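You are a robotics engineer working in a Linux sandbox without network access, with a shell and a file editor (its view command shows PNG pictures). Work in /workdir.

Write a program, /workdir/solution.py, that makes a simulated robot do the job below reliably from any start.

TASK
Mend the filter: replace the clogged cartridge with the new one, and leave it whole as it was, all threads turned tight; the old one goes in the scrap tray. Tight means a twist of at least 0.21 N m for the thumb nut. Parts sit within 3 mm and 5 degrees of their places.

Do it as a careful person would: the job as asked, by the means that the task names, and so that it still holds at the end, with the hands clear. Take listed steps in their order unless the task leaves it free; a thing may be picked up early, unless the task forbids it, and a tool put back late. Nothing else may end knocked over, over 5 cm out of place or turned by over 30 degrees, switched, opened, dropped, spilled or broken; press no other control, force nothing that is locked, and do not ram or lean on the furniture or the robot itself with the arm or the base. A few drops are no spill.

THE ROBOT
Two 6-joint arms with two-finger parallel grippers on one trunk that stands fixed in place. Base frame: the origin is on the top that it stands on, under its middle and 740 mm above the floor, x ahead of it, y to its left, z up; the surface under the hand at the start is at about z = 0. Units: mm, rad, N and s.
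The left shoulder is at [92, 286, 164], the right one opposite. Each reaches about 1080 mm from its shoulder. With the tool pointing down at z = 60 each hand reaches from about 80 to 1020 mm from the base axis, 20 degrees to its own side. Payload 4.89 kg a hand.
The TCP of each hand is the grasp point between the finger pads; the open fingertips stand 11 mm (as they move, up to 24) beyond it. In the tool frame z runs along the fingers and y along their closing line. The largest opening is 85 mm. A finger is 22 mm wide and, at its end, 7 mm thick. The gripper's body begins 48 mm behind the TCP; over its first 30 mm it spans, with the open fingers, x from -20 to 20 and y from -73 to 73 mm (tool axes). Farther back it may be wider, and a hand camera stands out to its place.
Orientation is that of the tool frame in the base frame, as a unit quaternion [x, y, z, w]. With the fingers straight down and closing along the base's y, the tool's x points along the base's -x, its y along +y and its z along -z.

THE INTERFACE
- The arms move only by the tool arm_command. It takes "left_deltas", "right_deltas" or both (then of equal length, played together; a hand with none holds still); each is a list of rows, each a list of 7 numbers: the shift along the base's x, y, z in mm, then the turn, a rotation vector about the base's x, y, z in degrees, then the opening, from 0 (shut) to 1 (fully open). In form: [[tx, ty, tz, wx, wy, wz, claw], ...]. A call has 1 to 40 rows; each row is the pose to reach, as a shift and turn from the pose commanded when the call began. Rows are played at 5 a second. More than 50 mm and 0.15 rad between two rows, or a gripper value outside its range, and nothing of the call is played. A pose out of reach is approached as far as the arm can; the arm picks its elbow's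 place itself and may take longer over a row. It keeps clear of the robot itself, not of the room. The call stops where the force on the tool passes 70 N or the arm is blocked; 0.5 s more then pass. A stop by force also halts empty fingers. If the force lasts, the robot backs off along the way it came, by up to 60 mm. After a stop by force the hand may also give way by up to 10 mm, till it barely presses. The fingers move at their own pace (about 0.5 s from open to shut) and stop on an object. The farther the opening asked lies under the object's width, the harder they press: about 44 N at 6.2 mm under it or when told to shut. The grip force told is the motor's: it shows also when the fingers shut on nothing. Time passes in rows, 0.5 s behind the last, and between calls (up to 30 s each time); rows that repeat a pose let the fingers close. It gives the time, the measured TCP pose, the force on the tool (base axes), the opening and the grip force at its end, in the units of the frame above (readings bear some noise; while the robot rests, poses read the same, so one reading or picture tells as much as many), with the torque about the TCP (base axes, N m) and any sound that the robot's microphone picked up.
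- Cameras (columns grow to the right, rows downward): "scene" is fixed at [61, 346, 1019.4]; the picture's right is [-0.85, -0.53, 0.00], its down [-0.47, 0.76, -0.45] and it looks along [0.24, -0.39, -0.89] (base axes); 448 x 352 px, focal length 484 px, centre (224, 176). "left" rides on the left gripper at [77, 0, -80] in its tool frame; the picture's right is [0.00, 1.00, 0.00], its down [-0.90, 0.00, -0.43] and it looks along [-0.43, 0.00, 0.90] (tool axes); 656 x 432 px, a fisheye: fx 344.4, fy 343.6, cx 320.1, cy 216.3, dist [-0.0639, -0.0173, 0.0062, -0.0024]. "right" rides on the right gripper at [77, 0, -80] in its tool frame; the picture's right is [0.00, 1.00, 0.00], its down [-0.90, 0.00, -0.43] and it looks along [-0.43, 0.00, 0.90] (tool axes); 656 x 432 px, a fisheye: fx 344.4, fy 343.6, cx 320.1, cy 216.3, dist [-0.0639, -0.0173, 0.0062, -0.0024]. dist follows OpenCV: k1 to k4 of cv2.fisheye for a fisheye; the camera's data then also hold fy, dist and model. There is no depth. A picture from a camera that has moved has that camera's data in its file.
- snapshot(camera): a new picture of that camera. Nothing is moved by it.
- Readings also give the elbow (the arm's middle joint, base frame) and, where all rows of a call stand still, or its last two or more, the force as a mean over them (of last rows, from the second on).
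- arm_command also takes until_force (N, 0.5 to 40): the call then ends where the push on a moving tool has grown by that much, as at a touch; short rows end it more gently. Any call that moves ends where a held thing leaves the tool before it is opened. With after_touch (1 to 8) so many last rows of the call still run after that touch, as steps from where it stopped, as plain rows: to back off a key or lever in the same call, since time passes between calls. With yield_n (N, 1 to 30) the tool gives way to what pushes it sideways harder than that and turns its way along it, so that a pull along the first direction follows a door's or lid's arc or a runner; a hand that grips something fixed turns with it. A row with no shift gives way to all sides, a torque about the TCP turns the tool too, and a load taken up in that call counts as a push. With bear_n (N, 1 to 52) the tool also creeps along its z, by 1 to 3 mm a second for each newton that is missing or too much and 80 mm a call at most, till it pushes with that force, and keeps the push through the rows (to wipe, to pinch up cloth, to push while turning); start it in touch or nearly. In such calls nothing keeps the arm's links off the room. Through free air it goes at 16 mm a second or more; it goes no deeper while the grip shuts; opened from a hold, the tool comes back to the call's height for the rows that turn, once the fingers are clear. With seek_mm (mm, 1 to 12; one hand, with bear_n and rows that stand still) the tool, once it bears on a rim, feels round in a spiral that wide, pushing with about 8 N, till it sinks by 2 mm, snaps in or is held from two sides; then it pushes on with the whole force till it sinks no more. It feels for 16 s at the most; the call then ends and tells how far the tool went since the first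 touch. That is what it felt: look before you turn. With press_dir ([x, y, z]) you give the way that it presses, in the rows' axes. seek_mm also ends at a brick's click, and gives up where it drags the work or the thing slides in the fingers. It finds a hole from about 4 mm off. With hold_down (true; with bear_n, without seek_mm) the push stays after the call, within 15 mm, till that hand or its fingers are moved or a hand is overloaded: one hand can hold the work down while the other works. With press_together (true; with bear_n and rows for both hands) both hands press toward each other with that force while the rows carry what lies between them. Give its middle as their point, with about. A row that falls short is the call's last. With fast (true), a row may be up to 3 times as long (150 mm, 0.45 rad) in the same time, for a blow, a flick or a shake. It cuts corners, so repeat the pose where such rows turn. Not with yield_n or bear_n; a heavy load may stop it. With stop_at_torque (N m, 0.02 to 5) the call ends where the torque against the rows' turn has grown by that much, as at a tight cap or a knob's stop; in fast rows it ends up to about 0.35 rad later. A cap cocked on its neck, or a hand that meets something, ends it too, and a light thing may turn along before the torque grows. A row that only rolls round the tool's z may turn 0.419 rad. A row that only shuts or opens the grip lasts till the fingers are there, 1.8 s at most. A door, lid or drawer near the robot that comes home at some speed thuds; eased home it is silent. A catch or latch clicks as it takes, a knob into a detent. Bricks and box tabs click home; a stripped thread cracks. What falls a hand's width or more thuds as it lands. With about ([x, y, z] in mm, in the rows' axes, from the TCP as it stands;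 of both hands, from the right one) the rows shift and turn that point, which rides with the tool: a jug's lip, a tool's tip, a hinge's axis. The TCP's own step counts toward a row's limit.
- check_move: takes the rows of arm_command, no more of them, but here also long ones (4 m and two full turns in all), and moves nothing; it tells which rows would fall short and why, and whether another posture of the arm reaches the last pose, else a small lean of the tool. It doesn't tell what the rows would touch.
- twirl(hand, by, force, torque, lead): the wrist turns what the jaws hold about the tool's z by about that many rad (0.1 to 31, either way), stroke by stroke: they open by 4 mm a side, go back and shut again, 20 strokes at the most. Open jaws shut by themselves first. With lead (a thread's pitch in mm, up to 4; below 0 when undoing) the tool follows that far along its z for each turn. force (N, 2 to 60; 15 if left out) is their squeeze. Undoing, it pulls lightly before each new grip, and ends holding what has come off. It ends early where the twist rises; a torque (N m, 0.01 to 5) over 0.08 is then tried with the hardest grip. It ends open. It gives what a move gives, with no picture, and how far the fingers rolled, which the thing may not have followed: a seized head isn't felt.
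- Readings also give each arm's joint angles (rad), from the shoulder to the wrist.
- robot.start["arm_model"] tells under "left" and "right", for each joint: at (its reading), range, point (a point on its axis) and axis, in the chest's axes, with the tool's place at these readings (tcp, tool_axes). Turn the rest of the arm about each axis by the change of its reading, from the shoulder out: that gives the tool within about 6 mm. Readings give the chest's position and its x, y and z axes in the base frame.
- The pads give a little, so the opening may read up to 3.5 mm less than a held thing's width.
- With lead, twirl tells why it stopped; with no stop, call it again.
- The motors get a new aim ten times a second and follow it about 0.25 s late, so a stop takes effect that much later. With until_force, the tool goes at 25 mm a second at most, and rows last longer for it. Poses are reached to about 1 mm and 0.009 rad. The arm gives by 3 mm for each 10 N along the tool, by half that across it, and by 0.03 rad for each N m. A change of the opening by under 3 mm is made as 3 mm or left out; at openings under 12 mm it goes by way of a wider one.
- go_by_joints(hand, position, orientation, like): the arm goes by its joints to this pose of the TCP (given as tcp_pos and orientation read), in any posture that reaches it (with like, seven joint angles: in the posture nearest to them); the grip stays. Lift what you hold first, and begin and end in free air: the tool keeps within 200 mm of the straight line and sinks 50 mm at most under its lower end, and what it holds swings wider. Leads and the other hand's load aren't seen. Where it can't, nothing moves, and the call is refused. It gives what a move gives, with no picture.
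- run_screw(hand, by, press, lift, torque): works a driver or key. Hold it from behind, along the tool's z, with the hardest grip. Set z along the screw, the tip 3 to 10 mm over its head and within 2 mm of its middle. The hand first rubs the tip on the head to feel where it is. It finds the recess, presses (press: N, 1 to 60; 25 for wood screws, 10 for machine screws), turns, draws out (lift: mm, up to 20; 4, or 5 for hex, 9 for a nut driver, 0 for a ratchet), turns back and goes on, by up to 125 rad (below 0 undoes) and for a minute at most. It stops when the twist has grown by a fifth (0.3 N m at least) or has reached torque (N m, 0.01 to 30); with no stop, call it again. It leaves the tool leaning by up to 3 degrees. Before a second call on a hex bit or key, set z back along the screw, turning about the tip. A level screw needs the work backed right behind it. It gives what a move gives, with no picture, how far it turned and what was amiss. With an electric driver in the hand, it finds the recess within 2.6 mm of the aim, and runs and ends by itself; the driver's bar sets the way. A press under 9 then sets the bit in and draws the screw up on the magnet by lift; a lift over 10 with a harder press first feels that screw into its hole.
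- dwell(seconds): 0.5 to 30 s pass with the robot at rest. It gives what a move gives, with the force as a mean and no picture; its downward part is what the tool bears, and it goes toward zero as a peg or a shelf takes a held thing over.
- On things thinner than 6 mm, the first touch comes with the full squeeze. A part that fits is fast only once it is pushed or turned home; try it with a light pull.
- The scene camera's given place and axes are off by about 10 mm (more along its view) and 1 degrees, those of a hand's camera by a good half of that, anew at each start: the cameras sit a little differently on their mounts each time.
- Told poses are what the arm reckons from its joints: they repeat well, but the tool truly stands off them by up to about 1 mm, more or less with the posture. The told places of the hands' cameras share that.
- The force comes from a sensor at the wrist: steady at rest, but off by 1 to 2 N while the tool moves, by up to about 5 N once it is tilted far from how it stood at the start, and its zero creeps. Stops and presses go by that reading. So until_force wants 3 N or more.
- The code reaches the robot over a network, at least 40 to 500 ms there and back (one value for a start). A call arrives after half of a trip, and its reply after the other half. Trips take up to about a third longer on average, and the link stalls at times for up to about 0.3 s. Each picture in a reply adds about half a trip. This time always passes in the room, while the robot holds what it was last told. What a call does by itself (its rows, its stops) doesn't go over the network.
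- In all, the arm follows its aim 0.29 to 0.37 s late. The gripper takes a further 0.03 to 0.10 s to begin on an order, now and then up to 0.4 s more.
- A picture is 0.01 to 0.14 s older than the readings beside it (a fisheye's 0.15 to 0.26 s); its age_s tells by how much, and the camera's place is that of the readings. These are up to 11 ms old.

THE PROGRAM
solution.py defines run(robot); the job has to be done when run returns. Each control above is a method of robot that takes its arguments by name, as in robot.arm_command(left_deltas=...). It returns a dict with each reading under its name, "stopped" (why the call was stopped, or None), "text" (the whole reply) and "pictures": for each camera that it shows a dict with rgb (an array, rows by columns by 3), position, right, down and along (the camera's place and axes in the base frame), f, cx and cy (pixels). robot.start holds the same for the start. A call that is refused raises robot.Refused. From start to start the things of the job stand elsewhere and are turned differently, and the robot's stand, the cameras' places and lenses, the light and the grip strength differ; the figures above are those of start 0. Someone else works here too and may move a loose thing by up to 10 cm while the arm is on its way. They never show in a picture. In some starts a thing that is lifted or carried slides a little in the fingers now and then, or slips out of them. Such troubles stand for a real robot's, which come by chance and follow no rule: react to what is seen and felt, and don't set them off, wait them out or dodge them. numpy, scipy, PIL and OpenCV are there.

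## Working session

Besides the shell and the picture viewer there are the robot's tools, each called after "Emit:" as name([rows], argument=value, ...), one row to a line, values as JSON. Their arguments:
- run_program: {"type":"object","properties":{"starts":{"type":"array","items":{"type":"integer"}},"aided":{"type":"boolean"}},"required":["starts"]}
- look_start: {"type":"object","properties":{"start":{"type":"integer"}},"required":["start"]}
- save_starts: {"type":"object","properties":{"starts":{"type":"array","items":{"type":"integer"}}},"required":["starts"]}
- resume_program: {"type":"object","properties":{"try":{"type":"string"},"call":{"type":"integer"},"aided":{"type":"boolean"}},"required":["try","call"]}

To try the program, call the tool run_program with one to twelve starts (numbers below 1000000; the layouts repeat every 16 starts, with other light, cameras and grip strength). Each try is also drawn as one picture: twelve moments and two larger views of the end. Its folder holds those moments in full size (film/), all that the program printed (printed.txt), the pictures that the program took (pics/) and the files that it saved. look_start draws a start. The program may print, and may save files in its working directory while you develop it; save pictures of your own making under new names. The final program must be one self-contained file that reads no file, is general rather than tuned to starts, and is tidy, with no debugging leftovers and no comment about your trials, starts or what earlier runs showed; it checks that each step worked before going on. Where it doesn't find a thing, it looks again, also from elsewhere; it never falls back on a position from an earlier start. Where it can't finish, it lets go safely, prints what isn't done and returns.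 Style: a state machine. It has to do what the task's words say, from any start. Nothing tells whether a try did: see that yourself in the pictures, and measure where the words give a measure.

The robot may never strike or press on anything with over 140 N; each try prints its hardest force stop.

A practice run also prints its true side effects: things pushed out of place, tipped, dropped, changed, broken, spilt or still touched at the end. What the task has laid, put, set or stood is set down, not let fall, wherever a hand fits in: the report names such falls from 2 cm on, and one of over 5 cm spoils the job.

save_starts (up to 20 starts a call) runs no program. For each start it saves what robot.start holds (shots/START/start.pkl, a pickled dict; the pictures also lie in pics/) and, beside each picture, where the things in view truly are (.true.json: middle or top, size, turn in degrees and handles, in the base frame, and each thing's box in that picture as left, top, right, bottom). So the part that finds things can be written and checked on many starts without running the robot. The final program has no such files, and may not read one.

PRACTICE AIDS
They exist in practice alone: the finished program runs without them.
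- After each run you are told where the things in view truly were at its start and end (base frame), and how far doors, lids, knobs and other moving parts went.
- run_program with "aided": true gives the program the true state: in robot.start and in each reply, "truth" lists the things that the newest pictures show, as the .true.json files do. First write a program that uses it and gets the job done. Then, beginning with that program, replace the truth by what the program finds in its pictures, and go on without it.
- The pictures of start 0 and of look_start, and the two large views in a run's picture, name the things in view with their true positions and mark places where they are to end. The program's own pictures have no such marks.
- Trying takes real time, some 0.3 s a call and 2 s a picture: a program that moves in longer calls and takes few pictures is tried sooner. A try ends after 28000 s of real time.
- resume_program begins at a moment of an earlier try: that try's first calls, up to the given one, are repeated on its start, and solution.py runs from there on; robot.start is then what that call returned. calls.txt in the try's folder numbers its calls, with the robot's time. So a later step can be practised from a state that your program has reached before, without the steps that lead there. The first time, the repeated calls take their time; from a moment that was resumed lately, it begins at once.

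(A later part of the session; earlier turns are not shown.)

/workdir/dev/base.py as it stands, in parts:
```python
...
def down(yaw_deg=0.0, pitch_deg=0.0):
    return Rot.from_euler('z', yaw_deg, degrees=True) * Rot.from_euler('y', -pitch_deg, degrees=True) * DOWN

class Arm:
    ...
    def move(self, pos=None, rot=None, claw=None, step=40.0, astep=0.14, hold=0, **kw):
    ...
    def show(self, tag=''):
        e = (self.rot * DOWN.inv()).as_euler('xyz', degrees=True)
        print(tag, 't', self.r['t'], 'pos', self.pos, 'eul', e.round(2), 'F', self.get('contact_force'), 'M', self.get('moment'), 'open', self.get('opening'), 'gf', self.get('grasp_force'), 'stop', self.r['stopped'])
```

```bash
cd /workdir; cat > dev/mont.py <<'EOF'
import sys
from PIL import Image, ImageDraw
# usage: mont.py out cols scale [rot180] files...
out, cols, scale = sys.argv[1], int(sys.argv[2]), float(sys.argv[3])
files = sys.argv[4:]
rot = False
crop=None
while files and files[0].startswith('--'):
    if files[0]=='--rot': rot=True
    elif files[0].startswith('--crop='): crop=tuple(int(v) for v in files[0][7:].split(','))
    files=files[1:]
ims=[]
for f in files:
    im=Image.open(f).convert('RGB')
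    if crop: im=im.crop(crop)
    if rot: im=im.rotate(180)
    im=im.resize((int(im.width*scale),int(im.height*scale)),Image.LANCZOS)
    ImageDraw.Draw(im).text((3,3),'/'.join(f.split('/')[-3:]),fill=(255,0,255))
    ims.append(im)
w=max(i.width for i in ims); h=max(i.height for i in ims)
M=Image.new('RGB',(w*cols,h*((len(ims)+cols-1)//cols)))
for k,im in enumerate(ims): M.paste(im,((k%cols)*w,(k//cols)*h))
M.save(out)
EOF
P=runs/003_start0/pics; python3 dev/mont.py pics/m.png 1 2.6 --rot $P/006_left.png; python3 dev/mont.py pics/m2.png 2 1.4 $P/012_left.png $P/014_left.png $P/016_left.png $P/018_left.png;  python3 dev/mont.py pics/m3.png 1 2 --rot $P/003_left.png $P/008_left.png
```

```text
(no output)
```

View /workdir/pics/m.png

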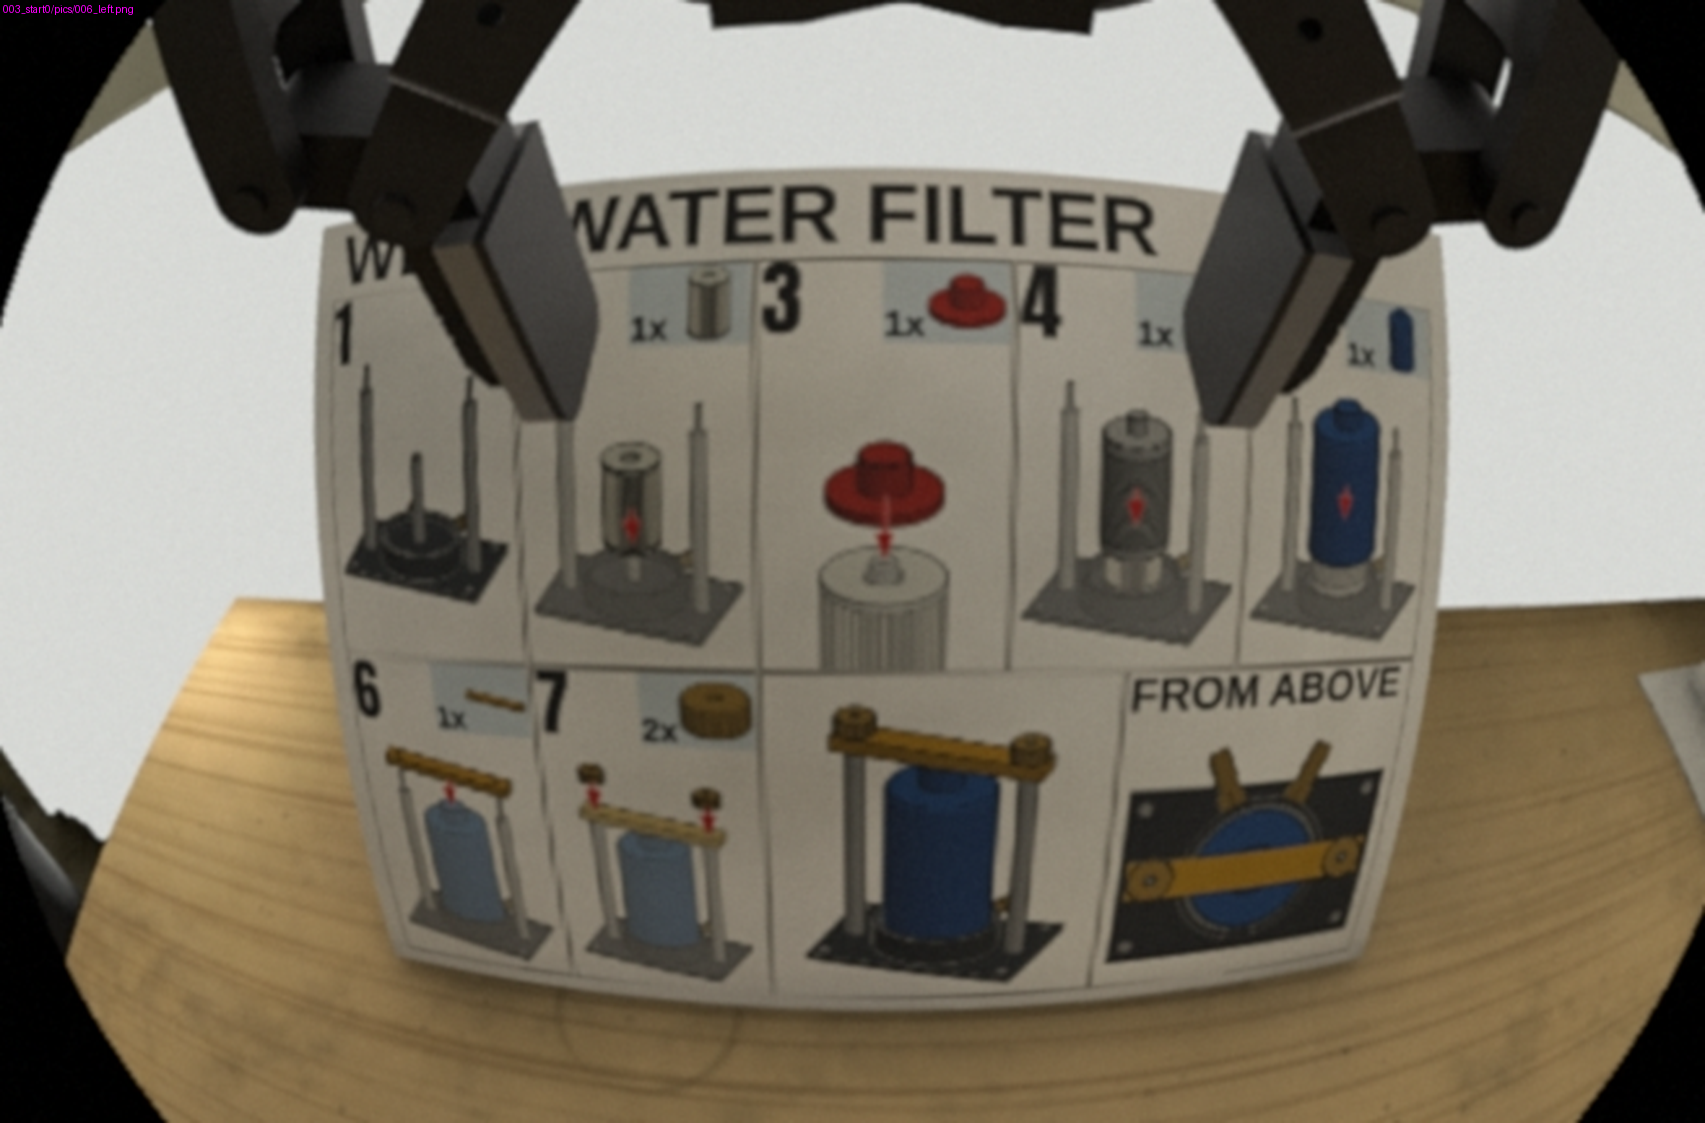

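View /workdir/pics/m2.png

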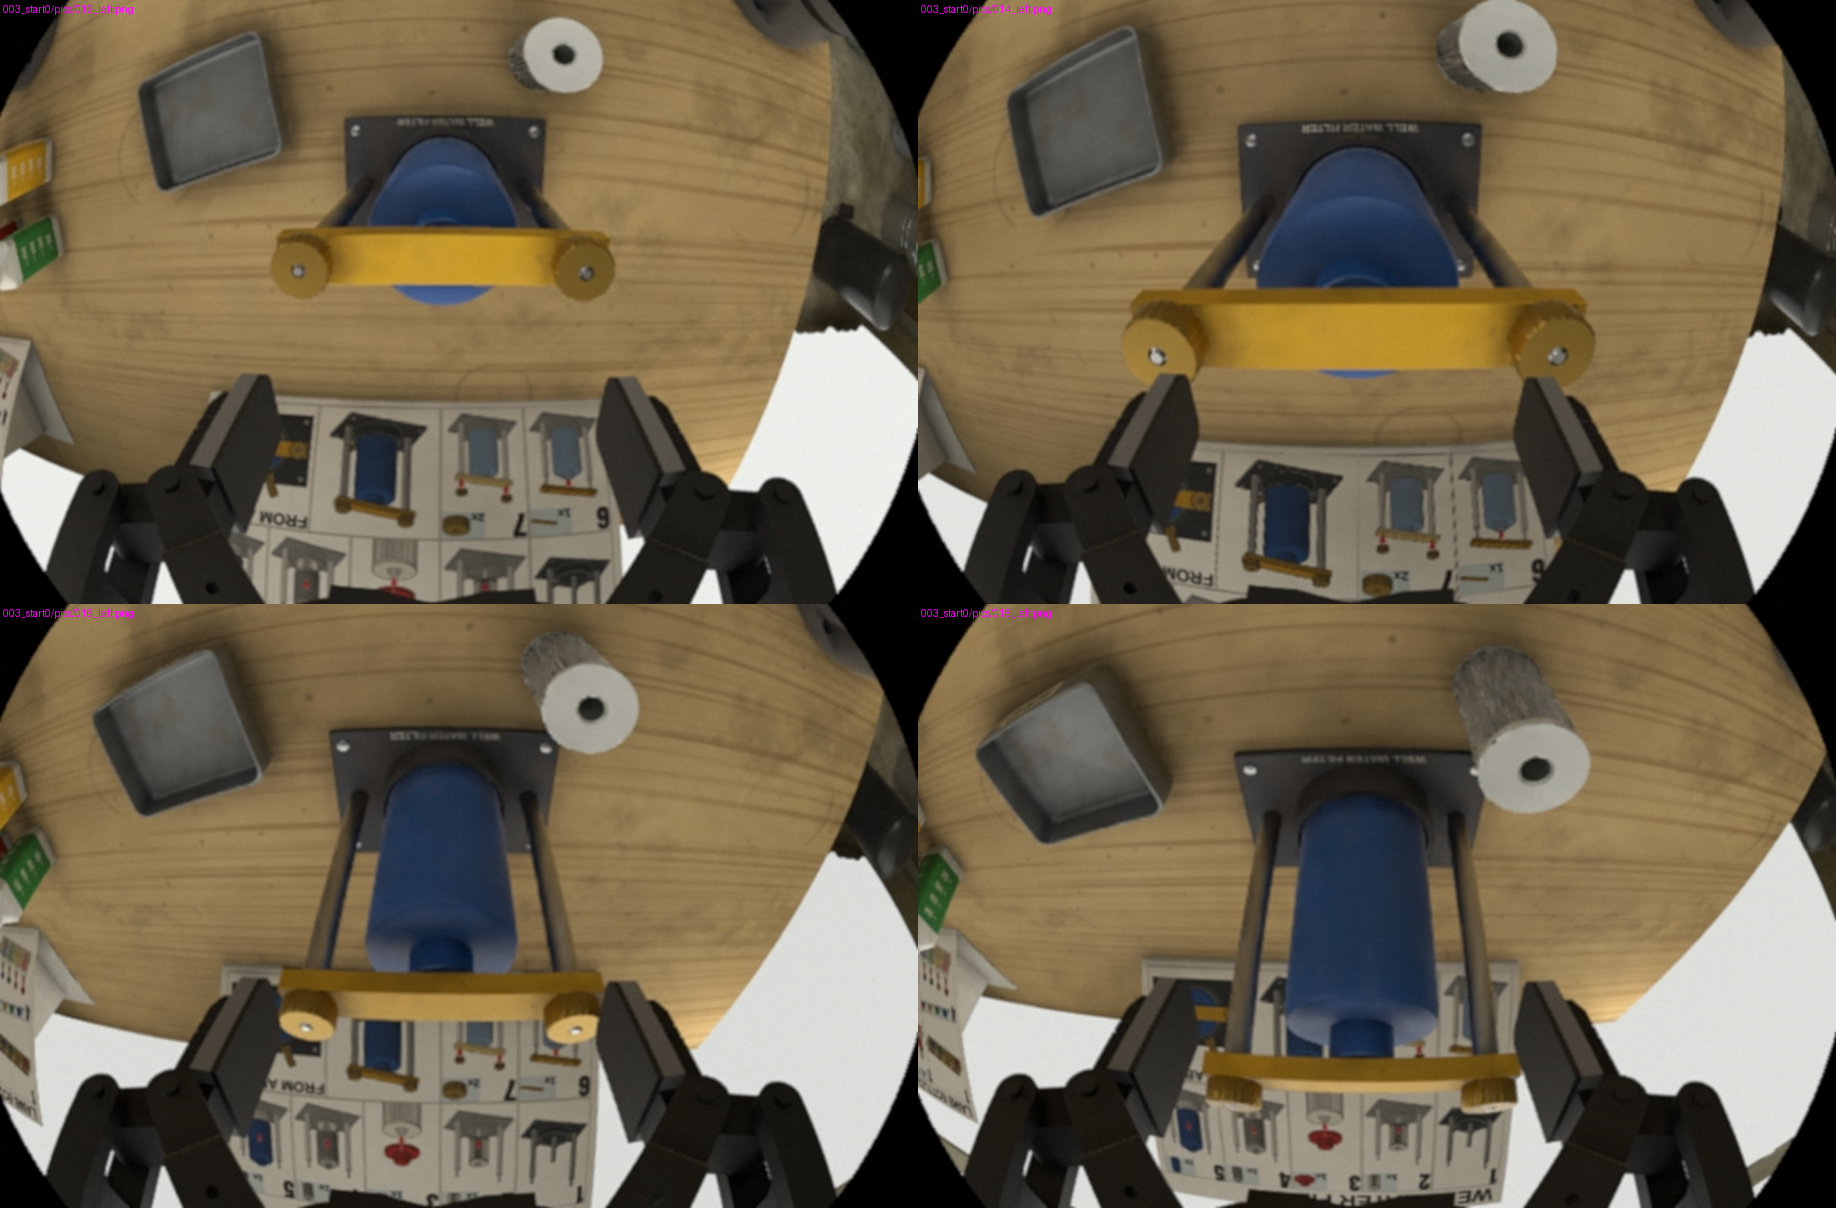

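```bash
cd /workdir; cat > dev/e2.py <<'EOF'
import time
def brief(r):
    return ' | '.join(l for l in r['text'].split('\n') if not l.startswith(('left_','right_','chest')))
def run(robot):
    L = Arm(robot, 'left'); R = Arm(robot, 'right')
    r = R.move([450, -330, 400])
    L.move([400, 300, 300], down(0))
    for op in (85, 70, 52, 40, 28, 20, 10, 0):
        L.move([400, 300, 36], down(0), claw=op/85, hold=3); L.show('pre')
        r = L.move([400, 300, 0], step=2, until_force=4); L.show('touch %d' % op); print(brief(r))
        L.r = robot.dwell(seconds=0.5); L.show('dwell')
    L.move([400, 300, 260], claw=0.55)
    L.move([310, 157, 260]); L.show()
    robot.snapshot(camera='left')
    L.move([310, 157, 211], down(0)); L.show()
    L.move([310, 157, 211], down(0)); L.show()
    robot.snapshot(camera='left')
    L.move(claw=0.2, hold=4); L.show('grip')
    robot.snapshot(camera='left')
    for k in range(3):
        L.r = r = robot.twirl(hand='left', by=-6.28, force=30, lead=-1.0); L.show('twirl'); print(brief(r))
        robot.snapshot(camera='left')
EOF
cat dev/base.py dev/e2.py > solution.py
```

```text
(no output)
```

Emit:
run_program(starts=[0], aided=true)

```text
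start 0: the program ran to its end; ended at 179 s after 40 calls; force stops 0; side effects: none; picture: runs/004_start0/film.png
truly, at the start (base frame, mm): new cartridge middle [206.0, 170.0, 40.0], turned -67.0 degrees; blue filter bell middle [310.0, 95.0, 98.0], turned -90.0 degrees; yellow yoke middle [310.0, 95.0, 179.0], turned -90.0 degrees; thumb nut middle [310.0, 157.0, 191.0], turned -90.0 degrees; thumb nut middle [310.0, 33.0, 191.0], turned -90.0 degrees; scrap tray top [238.0, -102.0, 4.0], turned -79.0 degrees; filter leaflet middle [621.0, 53.0, 133.0], turned -90.0 degrees
truly, at the end (base frame, mm): new cartridge middle [206.0, 170.0, 40.0], turned -67.0 degrees; blue filter bell middle [310.0, 95.0, 98.0], turned -90.0 degrees; yellow yoke middle [310.0, 95.0, 179.0], turned -90.0 degrees; thumb nut middle [310.0, 157.0, 194.0], turned -91.0 degrees; thumb nut middle [310.0, 33.0, 191.0], turned -90.0 degrees; scrap tray top [238.0, -102.0, 4.0], turned -79.0 degrees; scrap tray middle [238.0, -102.0, 15.0], turned -79.0 degrees; filter leaflet middle [621.0, 53.0, 133.0], turned -90.0 degrees; green bottle middle [335.0, -370.0, 64.0], turned -87.0 degrees; red bottle middle [330.0, -460.0, 64.0], turned -84.0 degrees; yellow bottle middle [240.0, -370.0, 64.0], turned -99.0 degrees; blue bottle middle [235.0, -460.0, 64.0], turned -94.0 degrees
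11 0.   0.  ] F [-0.4  0.5  0.2] M [-0.07 -0.07 -0.01] open 10.3 gf 0.1 stop None
touch 10 t 42.4 pos [399.9 300.1  24.4] eul [0.11 0.   0.  ] F [0.1 0.  2. ] M [-0.02  0.    0.  ] open 10.3 gf 0.1 stop stopped in row 8 (left hand): the force on the tool changed by as much as was asked; the commanded pose now lies on the row's line, as far along as the tool got
t: 42.4 | left joints allow a turn about the tool's z of: [2.967, -2.967] | stopped in row 8 (left hand): the force on the tool changed by as much as was asked; the commanded pose now lies on the row's line, as far along as the tool got
dwell t 43.6 pos [399.9 300.1  24.4] eul [0.11 0.   0.  ] F [0.2 0.1 1.6] M [-0.02  0.    0.01] open 10.3 gf 0.1 stop None
pre t 45.2 pos [399.7 299.9  36.1] eul [0.11 0.   0.  ] F [ 0.4  0.2 -0.3] M [-0.02  0.04 -0.01] open 0.0 gf 31.9 stop None
touch 0 t 47.6 pos [400.4 299.9  24.3] eul [0.11 0.   0.  ] F [0.9 0.8 1.6] M [-0.11  0.08  0.  ] open 0.0 gf 31.8 stop stopped in row 8 (left hand): the force on the tool changed by as much as was asked; the commanded pose now lies on the row's line, as far along as the tool got
t: 47.6 | left joints allow a turn about the tool's z of: [2.967, -2.967] | stopped in row 8 (left hand): the force on the tool changed by as much as was asked; the commanded pose now lies on the row's line, as far along as the tool got
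dwell t 48.8 pos [400.4 299.9  24.3] eul [0.11 0.   0.  ] F [1.2 0.7 1.1] M [-0.09  0.16  0.01] open 0.0 gf 31.9 stop None
 t 52.6 pos [309.7 156.7 259.7] eul [-0.23 -0.34  0.12] F [0.5 0.7 0. ] M [-0.1   0.08  0.  ] open 46.5 gf 0.0 stop None
 t 54.1 pos [309.7 157.6 211.1] eul [ 0.11  0.34 -0.34] F [0.3 1.2 0. ] M [-0.17  0.04  0.01] open 46.5 gf 0.1 stop None
 t 55.1 pos [310.3 156.7 211.5] eul [0.11 0.23 0.11] F [0.3 0.8 0.8] M [-0.12  0.04  0.02] open 46.5 gf 0.0 stop None
grip t 57.4 pos [310.4 157.1 211.6] eul [0.11 0.23 0.11] F [1.1 3.  0.9] M [-0.03  0.12  0.03] open 28.1 gf 43.7 stop None
twirl t 102.5 pos [309.9 157.3 213. ] eul [-0.35  0.23 -1.15] F [ 0.2  0.9 -0.3] M [-0.11  0.02  0.01] open 42.1 gf 0.0 stop None
t: 102.5 | fingers rolled: -6.283 | strokes: 5
twirl t 140.4 pos [309.8 157.4 214.1] eul [-1.03  0.1  -1.72] F [ 0.5  1.3 -0.5] M [-0.2   0.07  0.  ] open 42.1 gf 0.1 stop None
t: 140.4 | fingers rolled: -6.283 | strokes: 4
twirl t 178.9 pos [309.1 157.6 215.5] eul [-1.37 -0.02 -1.95] F [0.3 0.9 0.2] M [-0.14  0.03 -0.01] open 42.1 gf 0.1 stop None
t: 178.9 | fingers rolled: -6.283 | strokes: 4
```

```bash
cd /workdir; grep -E '^(dwell|touch)' runs/004_start0/printed.txt | cut -c1-150; ls runs/004_start0/pics; P=runs/004_start0/pics; python3 dev/mont.py pics/m.png 2 1.4 $(ls $P/*left.png | tail -n 6)
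```

```text
touch 85 t 10.1 pos [400.6 300.   11.4] eul [-0.34  0.23  0.11] F [0.9 0.5 1. ] M [-0.09  0.08 -0.02] open 85.1 gf 0.2 stop stopped in row 15 (left ha
dwell t 11.3 pos [400.5 300.   11.5] eul [-0.34  0.23 -0.  ] F [1.2 0.  0.7] M [ 0.    0.12 -0.02] open 85.1 gf 0.0 stop None
touch 70 t 16.1 pos [400.6 300.   16.5] eul [ 0.   -0.23  0.  ] F [0.2 1.1 2. ] M [-0.17 -0.03  0.  ] open 70.4 gf 0.3 stop stopped in row 13 (left ha
dwell t 17.3 pos [400.6 300.   16.5] eul [ 0.   -0.34  0.  ] F [0.3 1.1 1.6] M [-0.18  0.01 -0.01] open 70.4 gf 0.0 stop None
touch 52 t 21.8 pos [399.7 300.3  20.9] eul [0.11 0.11 0.  ] F [0.6 0.8 0.6] M [-0.12  0.05  0.  ] open 52.4 gf 0.4 stop stopped in row 11 (left hand)
dwell t 22.9 pos [399.7 300.3  20.9] eul [0.11 0.11 0.  ] F [0.7 0.8 0.6] M [-0.1   0.08  0.  ] open 52.4 gf 0.1 stop None
touch 40 t 27.0 pos [399.9 299.9  22.9] eul [0.11 0.11 0.  ] F [0.4 0.6 1.5] M [-0.08  0.04  0.01] open 40.5 gf 0.0 stop stopped in row 9 (left hand):
dwell t 28.2 pos [399.9 299.9  22.9] eul [0.11 0.11 0.  ] F [0.5 0.7 1.4] M [-0.1   0.06  0.  ] open 40.5 gf 0.0 stop None
touch 28 t 32.2 pos [400.4 300.4  24. ] eul [0.11 0.11 0.  ] F [0.4 0.  1. ] M [-0.01  0.05  0.01] open 28.3 gf 0.0 stop stopped in row 8 (left hand):
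dwell t 33.4 pos [400.4 300.4  24. ] eul [0.11 0.11 0.  ] F [0.3 0.1 0.8] M [-0.03  0.05  0.01] open 28.3 gf 0.0 stop None
touch 20 t 37.3 pos [399.9 300.1  24.5] eul [-0.23 -0.11  0.  ] F [0.3 0.5 1.3] M [-0.06  0.02  0.01] open 20.5 gf 0.0 stop stopped in row 8 (left han
dwell t 38.5 pos [399.9 300.1  24.5] eul [-0.23 -0.11  0.  ] F [0.3 0.4 1. ] M [-0.06  0.02  0.01] open 20.5 gf 0.1 stop None
touch 10 t 42.4 pos [399.9 300.1  24.4] eul [0.11 0.   0.  ] F [0.1 0.  2. ] M [-0.02  0.    0.  ] open 10.3 gf 0.1 stop stopped in row 8 (left hand):
dwell t 43.6 pos [399.9 300.1  24.4] eul [0.11 0.   0.  ] F [0.2 0.1 1.6] M [-0.02  0.    0.01] open 10.3 gf 0.1 stop None
touch 0 t 47.6 pos [400.4 299.9  24.3] eul [0.11 0.   0.  ] F [0.9 0.8 1.6] M [-0.11  0.08  0.  ] open 0.0 gf 31.8 stop stopped in row 8 (left hand): 
dwell t 48.8 pos [400.4 299.9  24.3] eul [0.11 0.   0.  ] F [1.2 0.7 1.1] M [-0.09  0.16  0.01] open 0.0 gf 31.9 stop None
000_left.json
000_left.png
000_right.json
000_right.png
000_scene.json
000_scene.png
038_left.json
038_left.png
041_left.json
041_left.png
044_left.json
044_left.png
047_left.json
047_left.png
050_left.json
050_left.png
053_left.json
053_left.png
```

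View /workdir/pics/m.png

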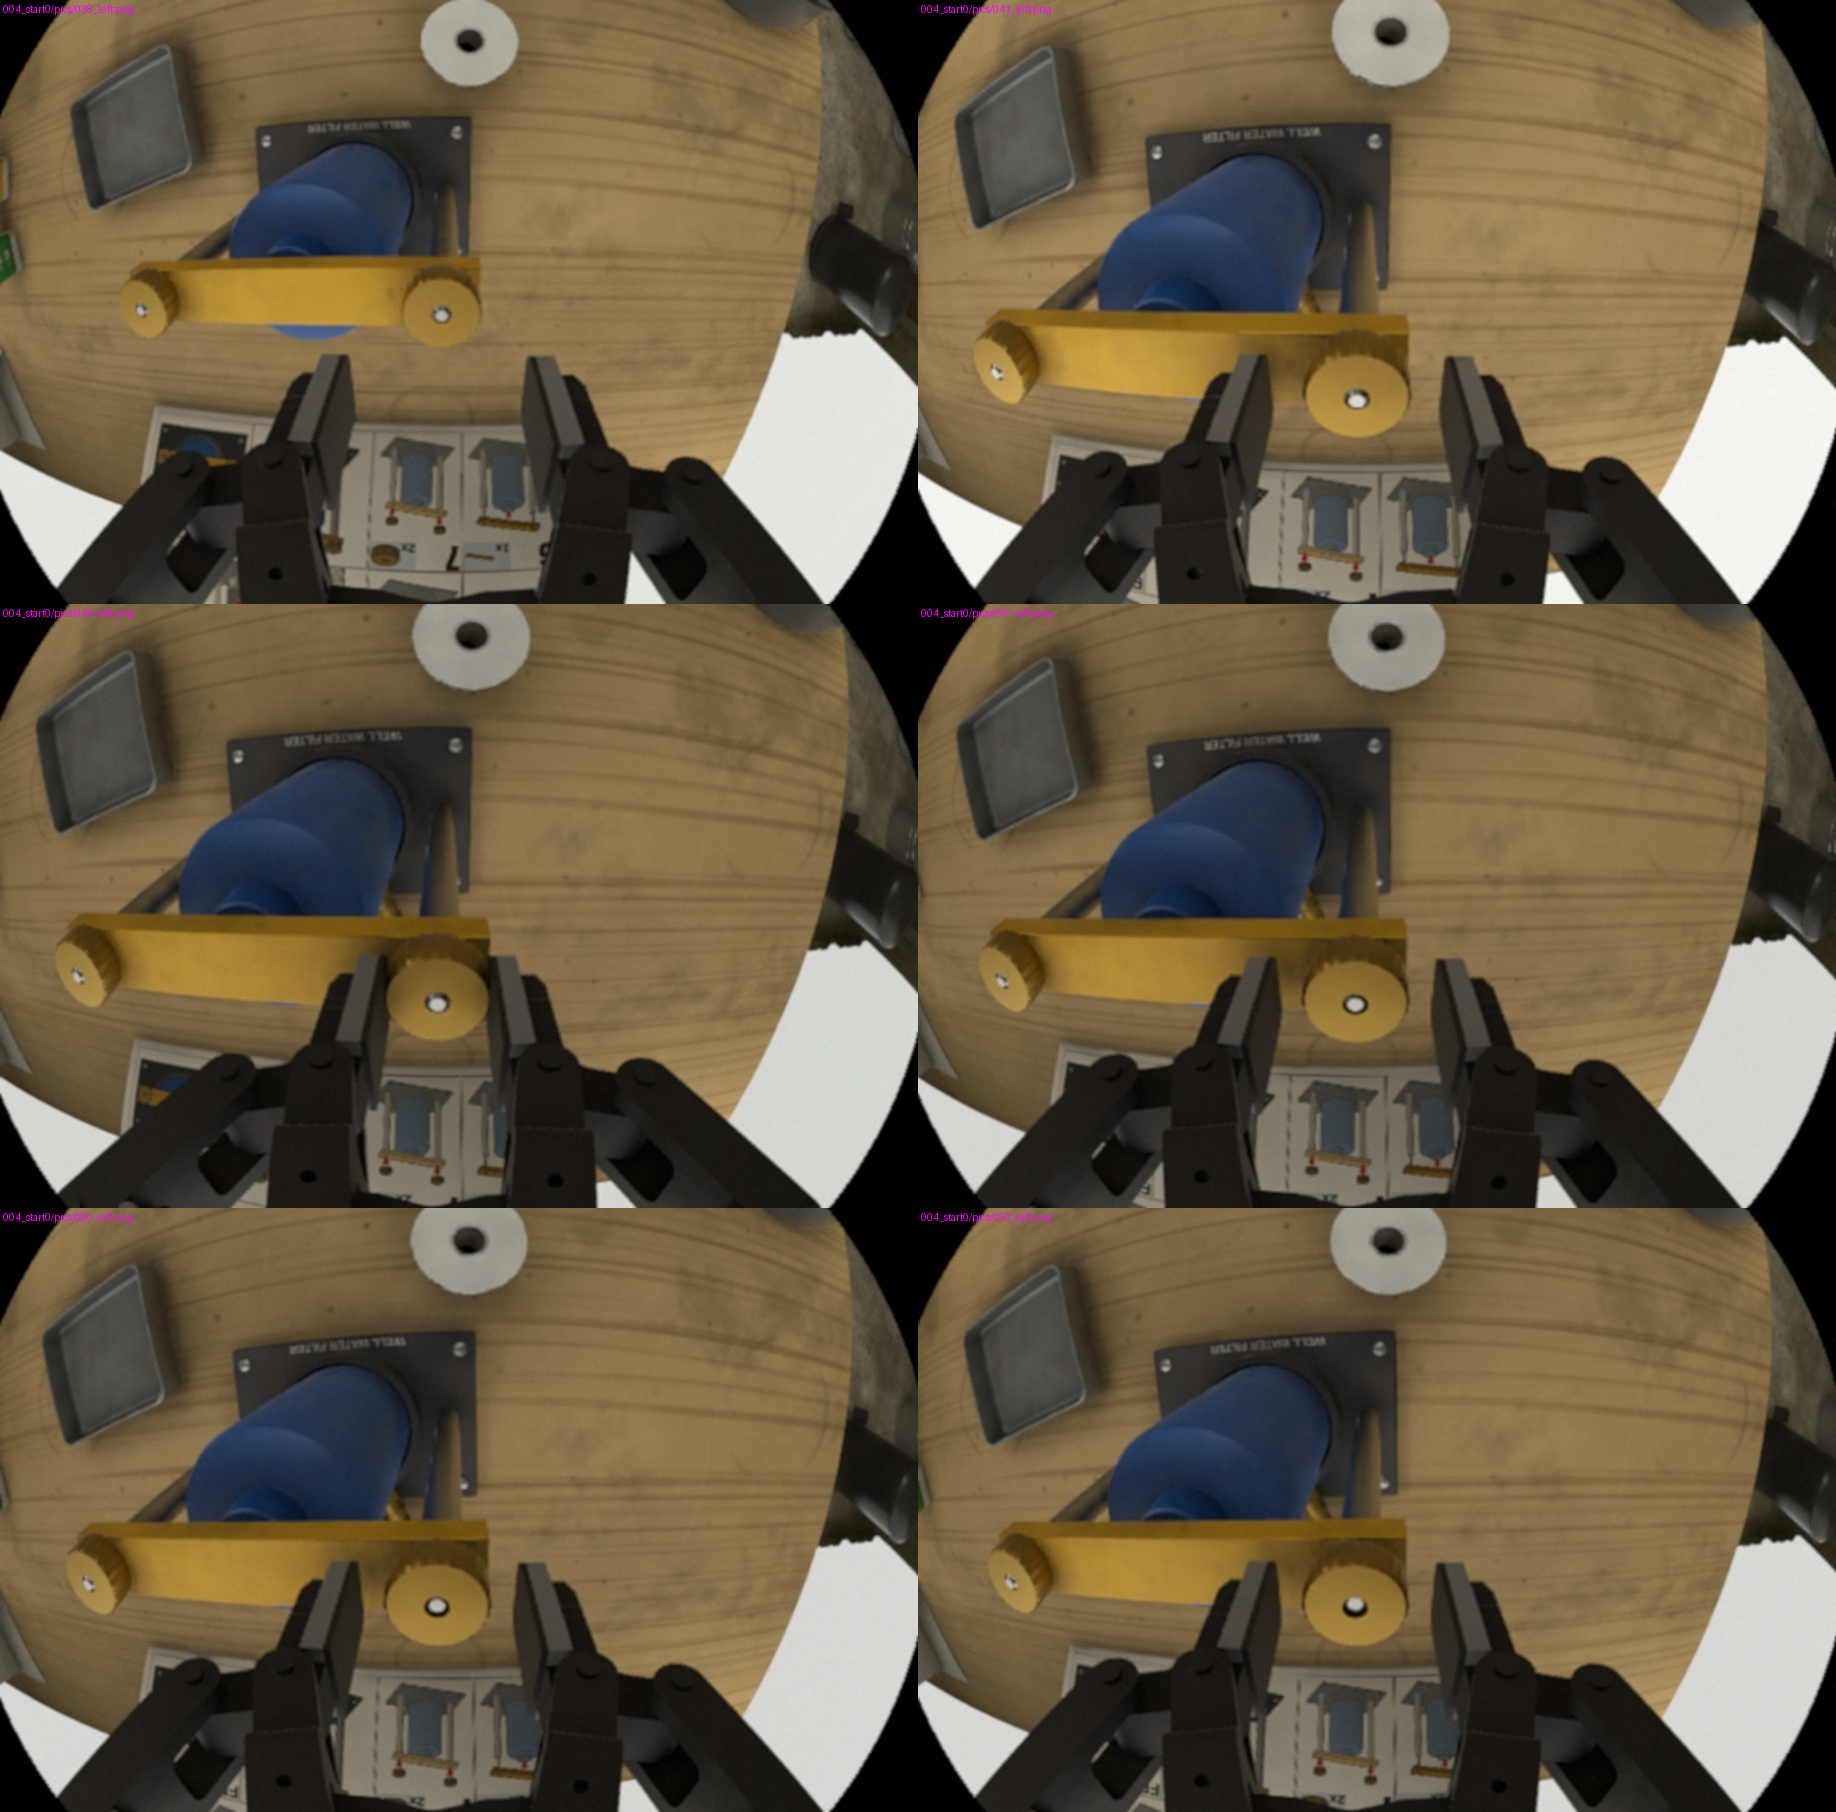

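```bash
cd /workdir; cat > dev/base.py <<'EOF'
import numpy as np
from scipy.spatial.transform import Rotation as Rot

DOWN = Rot.from_quat([0, 1, 0, 0])

def down(yaw_deg=0.0, pitch_deg=0.0):
    return Rot.from_euler('z', yaw_deg, degrees=True) * Rot.from_euler('y', -pitch_deg, degrees=True) * DOWN

def brief(r):
    return ' | '.join(l for l in r['text'].split('\n') if not l.startswith(('left_','right_','chest','t:','left joints','right joints')))

def truth(r, name):
    return [t for t in r.get('truth', []) if name in t['name']]

class Arm:
    """Tracks commanded position p, unwrapped yaw (deg), pitch (deg), opening (mm)."""
    def __init__(self, robot, side):
        self.robot, self.side = robot, side
        self.r = robot.start
        self.op = min(85.0, self.r[side + '_opening'])
        self.sync()
        if self.r[side + '_grasp_force'] > 5: self.op = max(0, self.op - 7)
    def sync(self):
        self.p = self.pos
        self.R = self.rot
        q = self.get('joint angles')
        self.yaw = np.degrees(q[6] - q[0]) * (1 if self.side == 'left' else -1)
        self.pitch = 0.0
    def get(self, k): return np.array(self.r[self.side + '_' + k])
    @property
    def pos(self): return self.get('tcp_pos')
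    @property
    def rot(self): return Rot.from_quat(self.get('orientation'))
    @property
    def F(self): return self.get('contact_force')
    def play(self, way, **kw):
        """way: list of (p, yaw, pitch, opening), absolute"""
        for i in range(0, len(way), 40):
            part = way[i:i+40]
            rows = []
            for p, yaw, pitch, op in part:
                w = (down(yaw, pitch) * self.R.inv()).as_rotvec(degrees=True)
                rows.append([float(v) for v in (*(np.array(p) - self.p), *w, np.clip(op / 85.0, 0, 1))])
            self.r = self.robot.arm_command(**{self.side + '_deltas': rows}, **kw)
            p, self.yaw, self.pitch, self.op = part[-1]
            self.p, self.R = np.array(p, float), down(self.yaw, self.pitch)
            if self.r['stopped']:
                print('   STOP', self.r['stopped'])
                if kw.get('until_force'):
                    self.p[2] = self.pos[2]
                else:
                    self.sync()
                break
        return self.r
    def line(self, a, b, step=45.0, astep=8.0):
        pa, pb = np.array(a[0], float), np.array(b[0], float)
        pure = np.linalg.norm(pb - pa) < 3 and a[2] == b[2] == 0
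        n = int(max(1, np.ceil(np.linalg.norm(pb - pa) / step), np.ceil(np.hypot(b[1] - a[1], b[2] - a[2]) / (23.5 if pure else astep))))
        return [(pa + (pb - pa) * k / n, a[1] + (b[1] - a[1]) * k / n, a[2] + (b[2] - a[2]) * k / n, b[3]) for k in range(1, n + 1)]
    @property
    def state(self): return (self.p.copy(), self.yaw, self.pitch, self.op)
    def move(self, p=None, yaw=None, pitch=None, op=None, z=None, dz=None, step=45.0, hold=0, **kw):
        p = self.p.copy() if p is None else np.array(p, float)
        if z is not None: p[2] = z
        if dz is not None: p[2] += dz
        b = (p, self.yaw if yaw is None else yaw, self.pitch if pitch is None else pitch, self.op if op is None else op)
        way = self.line(self.state, b, step)
        return self.play(way + [way[-1]] * hold, **kw)
    def show(self, tag=''):
        e = (self.rot * self.R.inv()).as_rotvec(degrees=True)
        print(tag, 't', self.r['t'], 'cmd', self.p.round(1), round(self.yaw), 'err', (self.pos - self.p).round(1), e.round(1), 'F', self.F, 'M', self.get('moment'), 'open', self.get('opening'), 'gf', self.get('grasp_force'), brief(self.r))
    def snap(self): return self.robot.snapshot(camera=self.side)
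EOF
cat > dev/e3.py <<'EOF'
import time
def unscrew(L, xy):
    L.move([*xy, 260], yaw=0, op=40); L.show('over')
    L.move(z=210.5); L.show('down')
    mid = L.yaw - np.degrees(L.get('joint angles')[6])
    lo, hi = mid - 165, mid + 165
    p = L.p.copy()
    for k in range(18):
        way = [(p, L.yaw, 0, 37)] * 2
        way += L.line(way[-1], (p, lo, 0, 37))
        way += [(p, lo, 0, 20)] * 3
        p = p + [0, 0, 330 / 360]
        way += L.line(way[-1], (p, hi, 0, 20))
        way += [(p + [0, 0, 1.5], hi, 0, 20)] * 3
        L.play(way[:]); L.show('stroke %d' % k)
        if L.F[2] > -2: break
    L.move(dz=4, hold=2); L.show('pull')
    L.move(dz=40); L.show('lift'); print(truth(L.snap(), 'nut'))
def run(robot):
    t0 = time.time()
    L = Arm(robot, 'left'); R = Arm(robot, 'right')
    R.move([450, -330, 400])
    unscrew(L, (310, 157))
    print(time.time() - t0)
EOF
cat dev/base.py dev/e3.py > solution.py
```

```text
(no output)
```

Emit:
run_program(starts=[0], aided=true)

```text
start 0: the program ran to its end; ended at 70 s after 13 calls; force stops 0; side effects: filter nut1 is still touched; picture: runs/005_start0/film.png
truly, at the start (base frame, mm): new cartridge middle [206.0, 170.0, 40.0], turned -67.0 degrees; blue filter bell middle [310.0, 95.0, 98.0], turned -90.0 degrees; yellow yoke middle [310.0, 95.0, 179.0], turned -90.0 degrees; thumb nut middle [310.0, 157.0, 191.0], turned -90.0 degrees; thumb nut middle [310.0, 33.0, 191.0], turned -90.0 degrees; scrap tray top [238.0, -102.0, 4.0], turned -79.0 degrees; filter leaflet middle [621.0, 53.0, 133.0], turned -90.0 degrees
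truly, at the end (base frame, mm): new cartridge middle [206.0, 170.0, 40.0], turned -67.0 degrees; blue filter bell middle [310.0, 95.0, 98.0], turned -90.0 degrees; yellow yoke middle [310.0, 95.0, 179.0], turned -90.0 degrees; thumb nut middle [310.0, 157.0, 243.0], turned 64.0 degrees; thumb nut middle [310.0, 33.0, 191.0], turned -90.0 degrees; scrap tray top [238.0, -102.0, 4.0], turned -79.0 degrees; green bottle middle [335.0, -370.0, 64.0], turned -87.0 degrees; filter leaflet middle [621.0, 53.0, 133.0], turned -90.0 degrees; scrap tray middle [238.0, -102.0, 15.0], turned -79.0 degrees; red bottle middle [330.0, -460.0, 64.0], turned -84.0 degrees; yellow bottle middle [240.0, -370.0, 64.0], turned -99.0 degrees; blue bottle middle [235.0, -460.0, 64.0], turned -94.0 degrees
over t 4.2 cmd [310. 157. 260.] 0 err [-0.5 -0.1  0. ] [ 0.2 -0.1  0.1] F [1.  0.7 0.5] M [-0.11  0.15 -0.01] open 40.5 gf 0.2 
down t 5.4 cmd [310.  157.  210.5] 0 err [-0.1 -0.4 -0.1] [0.  0.  0.1] F [0.1 1.2 0.6] M [-0.18  0.02  0.  ] open 40.5 gf 0.0 
stroke 0 t 13.2 cmd [310.  157.  212.9] 140 err [-0.2 -0.1 -1.8] [ 0.1 -0.1 -0.1] F [ 1.4  0.  -2.3] M [ 0.02  0.1  -0.02] open 27.1 gf 42.3 
stroke 1 t 22.4 cmd [310.  157.  213.8] 140 err [-0.4  0.1 -1.8] [ 0.1 -0.   0.2] F [ 0.9  0.  -6.7] M [-0.04  0.    0.  ] open 27.1 gf 42.3 
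stroke 2 t 31.5 cmd [310.  157.  214.7] 140 err [-0.3 -0.1 -1.6] [-0. -0.  0.] F [ 0.5  0.6 -6.1] M [-0.12 -0.05 -0.04] open 27.1 gf 42.5 
stroke 3 t 40.5 cmd [310.  157.  215.7] 140 err [ 0.  -0.1 -1.9] [ 0.1  0.1 -0.3] F [ 1.1  1.  -5.5] M [-0.18  0.04 -0.02] open 27.1 gf 43.0 
stroke 4 t 49.5 cmd [310.  157.  216.6] 140 err [ 0.1 -0.4 -1.9] [ 0.1 -0.   0. ] F [ 0.9  0.3 -5.8] M [-0.05  0.01 -0.01] open 27.1 gf 42.4 
stroke 5 t 58.5 cmd [310.  157.  217.5] 140 err [-0.2  0.  -1.5] [-0.  -0.  -0.1] F [ 1.7  1.1 -2.8] M [-0.14  0.15  0.01] open 27.1 gf 42.6 
stroke 6 t 67.6 cmd [310.  157.  218.4] 140 err [ 0.   0.1 -0.4] [-0.1 -0.2 -0.2] F [ 0.5  0.5 -1.1] M [-0.07  0.05 -0.01] open 27.1 gf 43.0 
pull t 69.0 cmd [310.  157.  222.4] 140 err [ 0.1 -0.1 -1. ] [-0.1 -0.2 -0.2] F [ 0.8  0.8 -0.5] M [-0.12  0.1   0.  ] open 27.1 gf 43.1 
lift t 70.0 cmd [310.  157.  262.4] 140 err [0.1 0.  0.1] [-0.1 -0.2 -0.2] F [ 0.5  0.7 -0.1] M [-0.1   0.06  0.  ] open 27.1 gf 42.9 
[{'name': 'thumb nut', 'centre': [310.0, 157.0, 243.0], 'size': [28.0, 28.0, 13.0], 'yaw': 64.0, 'tilt': 0, 'foot_top_z': [236.0, 249.0]}, {'name': 'thumb nut', 'centre': [310.0, 33.0, 191.0], 'size': [28.0, 28.0, 13.0], 'yaw': -90.0, 'tilt': 0, 'foot_top_z': [184.0, 197.0]}]
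90.93227052688599
```

```bash
cat /workdir/runs/005*/printed.txt
```

```text
over t 4.2 cmd [310. 157. 260.] 0 err [-0.5 -0.1  0. ] [ 0.2 -0.1  0.1] F [1.  0.7 0.5] M [-0.11  0.15 -0.01] open 40.5 gf 0.2 
down t 5.4 cmd [310.  157.  210.5] 0 err [-0.1 -0.4 -0.1] [0.  0.  0.1] F [0.1 1.2 0.6] M [-0.18  0.02  0.  ] open 40.5 gf 0.0 
stroke 0 t 13.2 cmd [310.  157.  212.9] 140 err [-0.2 -0.1 -1.8] [ 0.1 -0.1 -0.1] F [ 1.4  0.  -2.3] M [ 0.02  0.1  -0.02] open 27.1 gf 42.3 
stroke 1 t 22.4 cmd [310.  157.  213.8] 140 err [-0.4  0.1 -1.8] [ 0.1 -0.   0.2] F [ 0.9  0.  -6.7] M [-0.04  0.    0.  ] open 27.1 gf 42.3 
stroke 2 t 31.5 cmd [310.  157.  214.7] 140 err [-0.3 -0.1 -1.6] [-0. -0.  0.] F [ 0.5  0.6 -6.1] M [-0.12 -0.05 -0.04] open 27.1 gf 42.5 
stroke 3 t 40.5 cmd [310.  157.  215.7] 140 err [ 0.  -0.1 -1.9] [ 0.1  0.1 -0.3] F [ 1.1  1.  -5.5] M [-0.18  0.04 -0.02] open 27.1 gf 43.0 
stroke 4 t 49.5 cmd [310.  157.  216.6] 140 err [ 0.1 -0.4 -1.9] [ 0.1 -0.   0. ] F [ 0.9  0.3 -5.8] M [-0.05  0.01 -0.01] open 27.1 gf 42.4 
stroke 5 t 58.5 cmd [310.  157.  217.5] 140 err [-0.2  0.  -1.5] [-0.  -0.  -0.1] F [ 1.7  1.1 -2.8] M [-0.14  0.15  0.01] open 27.1 gf 42.6 
stroke 6 t 67.6 cmd [310.  157.  218.4] 140 err [ 0.   0.1 -0.4] [-0.1 -0.2 -0.2] F [ 0.5  0.5 -1.1] M [-0.07  0.05 -0.01] open 27.1 gf 43.0 
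pull t 69.0 cmd [310.  157.  222.4] 140 err [ 0.1 -0.1 -1. ] [-0.1 -0.2 -0.2] F [ 0.8  0.8 -0.5] M [-0.12  0.1   0.  ] open 27.1 gf 43.1 
lift t 70.0 cmd [310.  157.  262.4] 140 err [0.1 0.  0.1] [-0.1 -0.2 -0.2] F [ 0.5  0.7 -0.1] M [-0.1   0.06  0.  ] open 27.1 gf 42.9 
[{'name': 'thumb nut', 'centre': [310.0, 157.0, 243.0], 'size': [28.0, 28.0, 13.0], 'yaw': 64.0, 'tilt': 0, 'foot_top_z': [236.0, 249.0]}, {'name': 'thumb nut', 'centre': [310.0, 33.0, 191.0], 'size': [28.0, 28.0, 13.0], 'yaw': -90.0, 'tilt': 0, 'foot_top_z': [184.0, 197.0]}]
90.93227052688599
```

```bash
cd /workdir; cat > dev/e4.py <<'EOF'
import time
def unscrew(L, xy):
    L.move([*xy, 260], yaw=0, op=40); L.show('over')
    L.move(z=210.5); L.show('down')
    mid = L.yaw - np.degrees(L.get('joint angles')[6])
    lo, hi = mid - 165, mid + 165
    p = L.p.copy()
    for k in range(18):
        way = [(p, L.yaw, 0, 37)] * 2
        way += L.line(way[-1], (p, lo, 0, 37))
        way += [(p, lo, 0, 20)] * 3
        p = p + [0, 0, 330 / 360]
        way += L.line(way[-1], (p, hi, 0, 20))
        way += [(p + [0, 0, 2.5], hi, 0, 20)] * 3
        L.play(way[:]); L.show('stroke %d' % k)
        if L.F[2] > -2.5: break
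    L.move(dz=4, hold=2); L.show('pull')
    L.move(dz=40); L.show('lift')
def put(L, xy, z, op, yaw=0, up=270):
    L.move([*xy, L.p[2]], yaw=yaw)
    L.move(z=z + 6)
    L.move(z=z - 6, step=2, until_force=4); L.show('touch')
    L.move(op=op, hold=3); L.show('open')
    L.move(z=up)
def tell(r):
    for t in r['truth']:
        if 'bottle' not in t['name']: print('    ', t)
def run(robot):
    t0 = time.time()
    L = Arm(robot, 'left'); R = Arm(robot, 'right')
    L.move(yaw=0); L.snap()
    put(L, (400, 260), 26, 40)
    unscrew(L, (310, 33))
    put(L, (400, 330), 26, 40)
    L.move([310, 95, 270], yaw=0, op=45); L.snap()
    L.move(yaw=90); L.snap()
    L.move(z=198); L.show('at yoke'); L.snap()
    L.move(op=10, hold=3); L.show('grip yoke')
    L.move(dz=30, step=3); L.show('lift yoke'); L.snap()
    L.move(z=270)
    put(L, (355, 300), 25, 45, yaw=90)
    L.move([310, 95, 270], yaw=0, op=60); tell(L.snap())
    L.move([230, 95, 250], pitch=20); tell(L.snap())
    L.move([310, 95, 270], pitch=0)
    print(time.time() - t0)
EOF
cat dev/base.py dev/e4.py > solution.py; tail -3 runs/005*/calls.txt
```

```text
11 69.0 s arm_command
12 70.0 s arm_command
13 70.2 s snapshot
```

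Emit:
resume_program(try="runs/005_start0", call=12, aided=true)

```text
start 0: the program ran to its end; ended at 189 s after 43 calls; force stops 0; side effects: none; picture: runs/006_start0/film.png
truly, at the start (base frame, mm): new cartridge middle [206.0, 170.0, 40.0], turned -67.0 degrees; blue filter bell middle [310.0, 95.0, 98.0], turned -90.0 degrees; yellow yoke middle [310.0, 95.0, 179.0], turned -90.0 degrees; thumb nut middle [310.0, 157.0, 191.0], turned -90.0 degrees; thumb nut middle [310.0, 33.0, 191.0], turned -90.0 degrees; scrap tray top [238.0, -102.0, 4.0], turned -79.0 degrees; filter leaflet middle [621.0, 53.0, 133.0], turned -90.0 degrees
truly, at the end (base frame, mm): new cartridge middle [206.0, 170.0, 40.0], turned -67.0 degrees; blue filter bell middle [310.0, 95.0, 98.0], turned -90.0 degrees; yellow yoke middle [355.0, 299.0, 6.0], turned -90.0 degrees; thumb nut middle [400.0, 260.0, 7.0], turned -76.0 degrees; thumb nut middle [401.0, 330.0, 7.0], turned -67.0 degrees; scrap tray top [238.0, -102.0, 4.0], turned -79.0 degrees; scrap tray middle [238.0, -102.0, 15.0], turned -79.0 degrees; filter leaflet middle [621.0, 53.0, 133.0], turned -90.0 degrees; green bottle middle [335.0, -370.0, 64.0], turned -87.0 degrees; red bottle middle [330.0, -460.0, 64.0], turned -84.0 degrees; yellow bottle middle [240.0, -370.0, 64.0], turned -99.0 degrees; blue bottle middle [235.0, -460.0, 64.0], turned -94.0 degrees
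 stopped in row 5 (left hand): the force on the tool changed by as much as was asked; the commanded pose now lies on the row's line, as far along as the tool got
open t 180.3 cmd [355.  300.   25.3] 90 err [-0.5 -0.4 -0.1] [0.2 0.1 0.2] F [0.3 0.1 0.5] M [-0.02  0.04 -0.01] open 45.3 gf 0.1 
     {'name': 'new cartridge', 'centre': [206.0, 170.0, 40.0], 'size': [52.0, 52.0, 80.0], 'yaw': -67.0, 'tilt': 0, 'foot_top_z': [0.0, 80.0]}
     {'name': 'blue filter bell', 'centre': [310.0, 95.0, 98.0], 'size': [78.0, 78.0, 148.0], 'yaw': -90.0, 'tilt': 0, 'foot_top_z': [24.0, 172.0]}
     {'name': 'yellow yoke', 'centre': [355.0, 299.0, 6.0], 'size': [152.0, 24.0, 12.0], 'yaw': -90.0, 'tilt': 0, 'foot_top_z': [0.0, 12.0]}
     {'name': 'thumb nut', 'centre': [400.0, 260.0, 7.0], 'size': [28.0, 28.0, 13.0], 'yaw': -76.0, 'tilt': 0, 'foot_top_z': [0.0, 13.0]}
     {'name': 'thumb nut', 'centre': [401.0, 330.0, 7.0], 'size': [28.0, 28.0, 13.0], 'yaw': -67.0, 'tilt': 0, 'foot_top_z': [0.0, 13.0]}
     {'name': 'scrap tray', 'top': [238.0, -102.0, 4.0], 'size': [120.0, 100.0], 'yaw': -79.0}
     {'name': 'scrap tray', 'centre': [238.0, -102.0, 15.0], 'size': [130.0, 110.0, 30.0], 'yaw': -79.0, 'tilt': 0, 'foot_top_z': [0.0, 30.0]}
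     {'name': 'filter leaflet', 'centre': [621.0, 53.0, 133.0], 'size': [420.0, 193.0, 265.0], 'yaw': -90.0, 'tilt': 0, 'foot_top_z': [0.0, 265.0]}
     {'name': 'new cartridge', 'centre': [206.0, 170.0, 40.0], 'size': [52.0, 52.0, 80.0], 'yaw': -67.0, 'tilt': 0, 'foot_top_z': [0.0, 80.0]}
     {'name': 'blue filter bell', 'centre': [310.0, 95.0, 98.0], 'size': [78.0, 78.0, 148.0], 'yaw': -90.0, 'tilt': 0, 'foot_top_z': [24.0, 172.0]}
     {'name': 'yellow yoke', 'centre': [355.0, 299.0, 6.0], 'size': [152.0, 24.0, 12.0], 'yaw': -90.0, 'tilt': 0, 'foot_top_z': [0.0, 12.0]}
     {'name': 'thumb nut', 'centre': [400.0, 260.0, 7.0], 'size': [28.0, 28.0, 13.0], 'yaw': -76.0, 'tilt': 0, 'foot_top_z': [0.0, 13.0]}
     {'name': 'thumb nut', 'centre': [401.0, 330.0, 7.0], 'size': [28.0, 28.0, 13.0], 'yaw': -67.0, 'tilt': 0, 'foot_top_z': [0.0, 13.0]}
     {'name': 'scrap tray', 'top': [238.0, -102.0, 4.0], 'size': [120.0, 100.0], 'yaw': -79.0}
     {'name': 'scrap tray', 'centre': [238.0, -102.0, 15.0], 'size': [130.0, 110.0, 30.0], 'yaw': -79.0, 'tilt': 0, 'foot_top_z': [0.0, 30.0]}
     {'name': 'filter leaflet', 'centre': [621.0, 53.0, 133.0], 'size': [420.0, 193.0, 265.0], 'yaw': -90.0, 'tilt': 0, 'foot_top_z': [0.0, 265.0]}
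175.15001034736633
```

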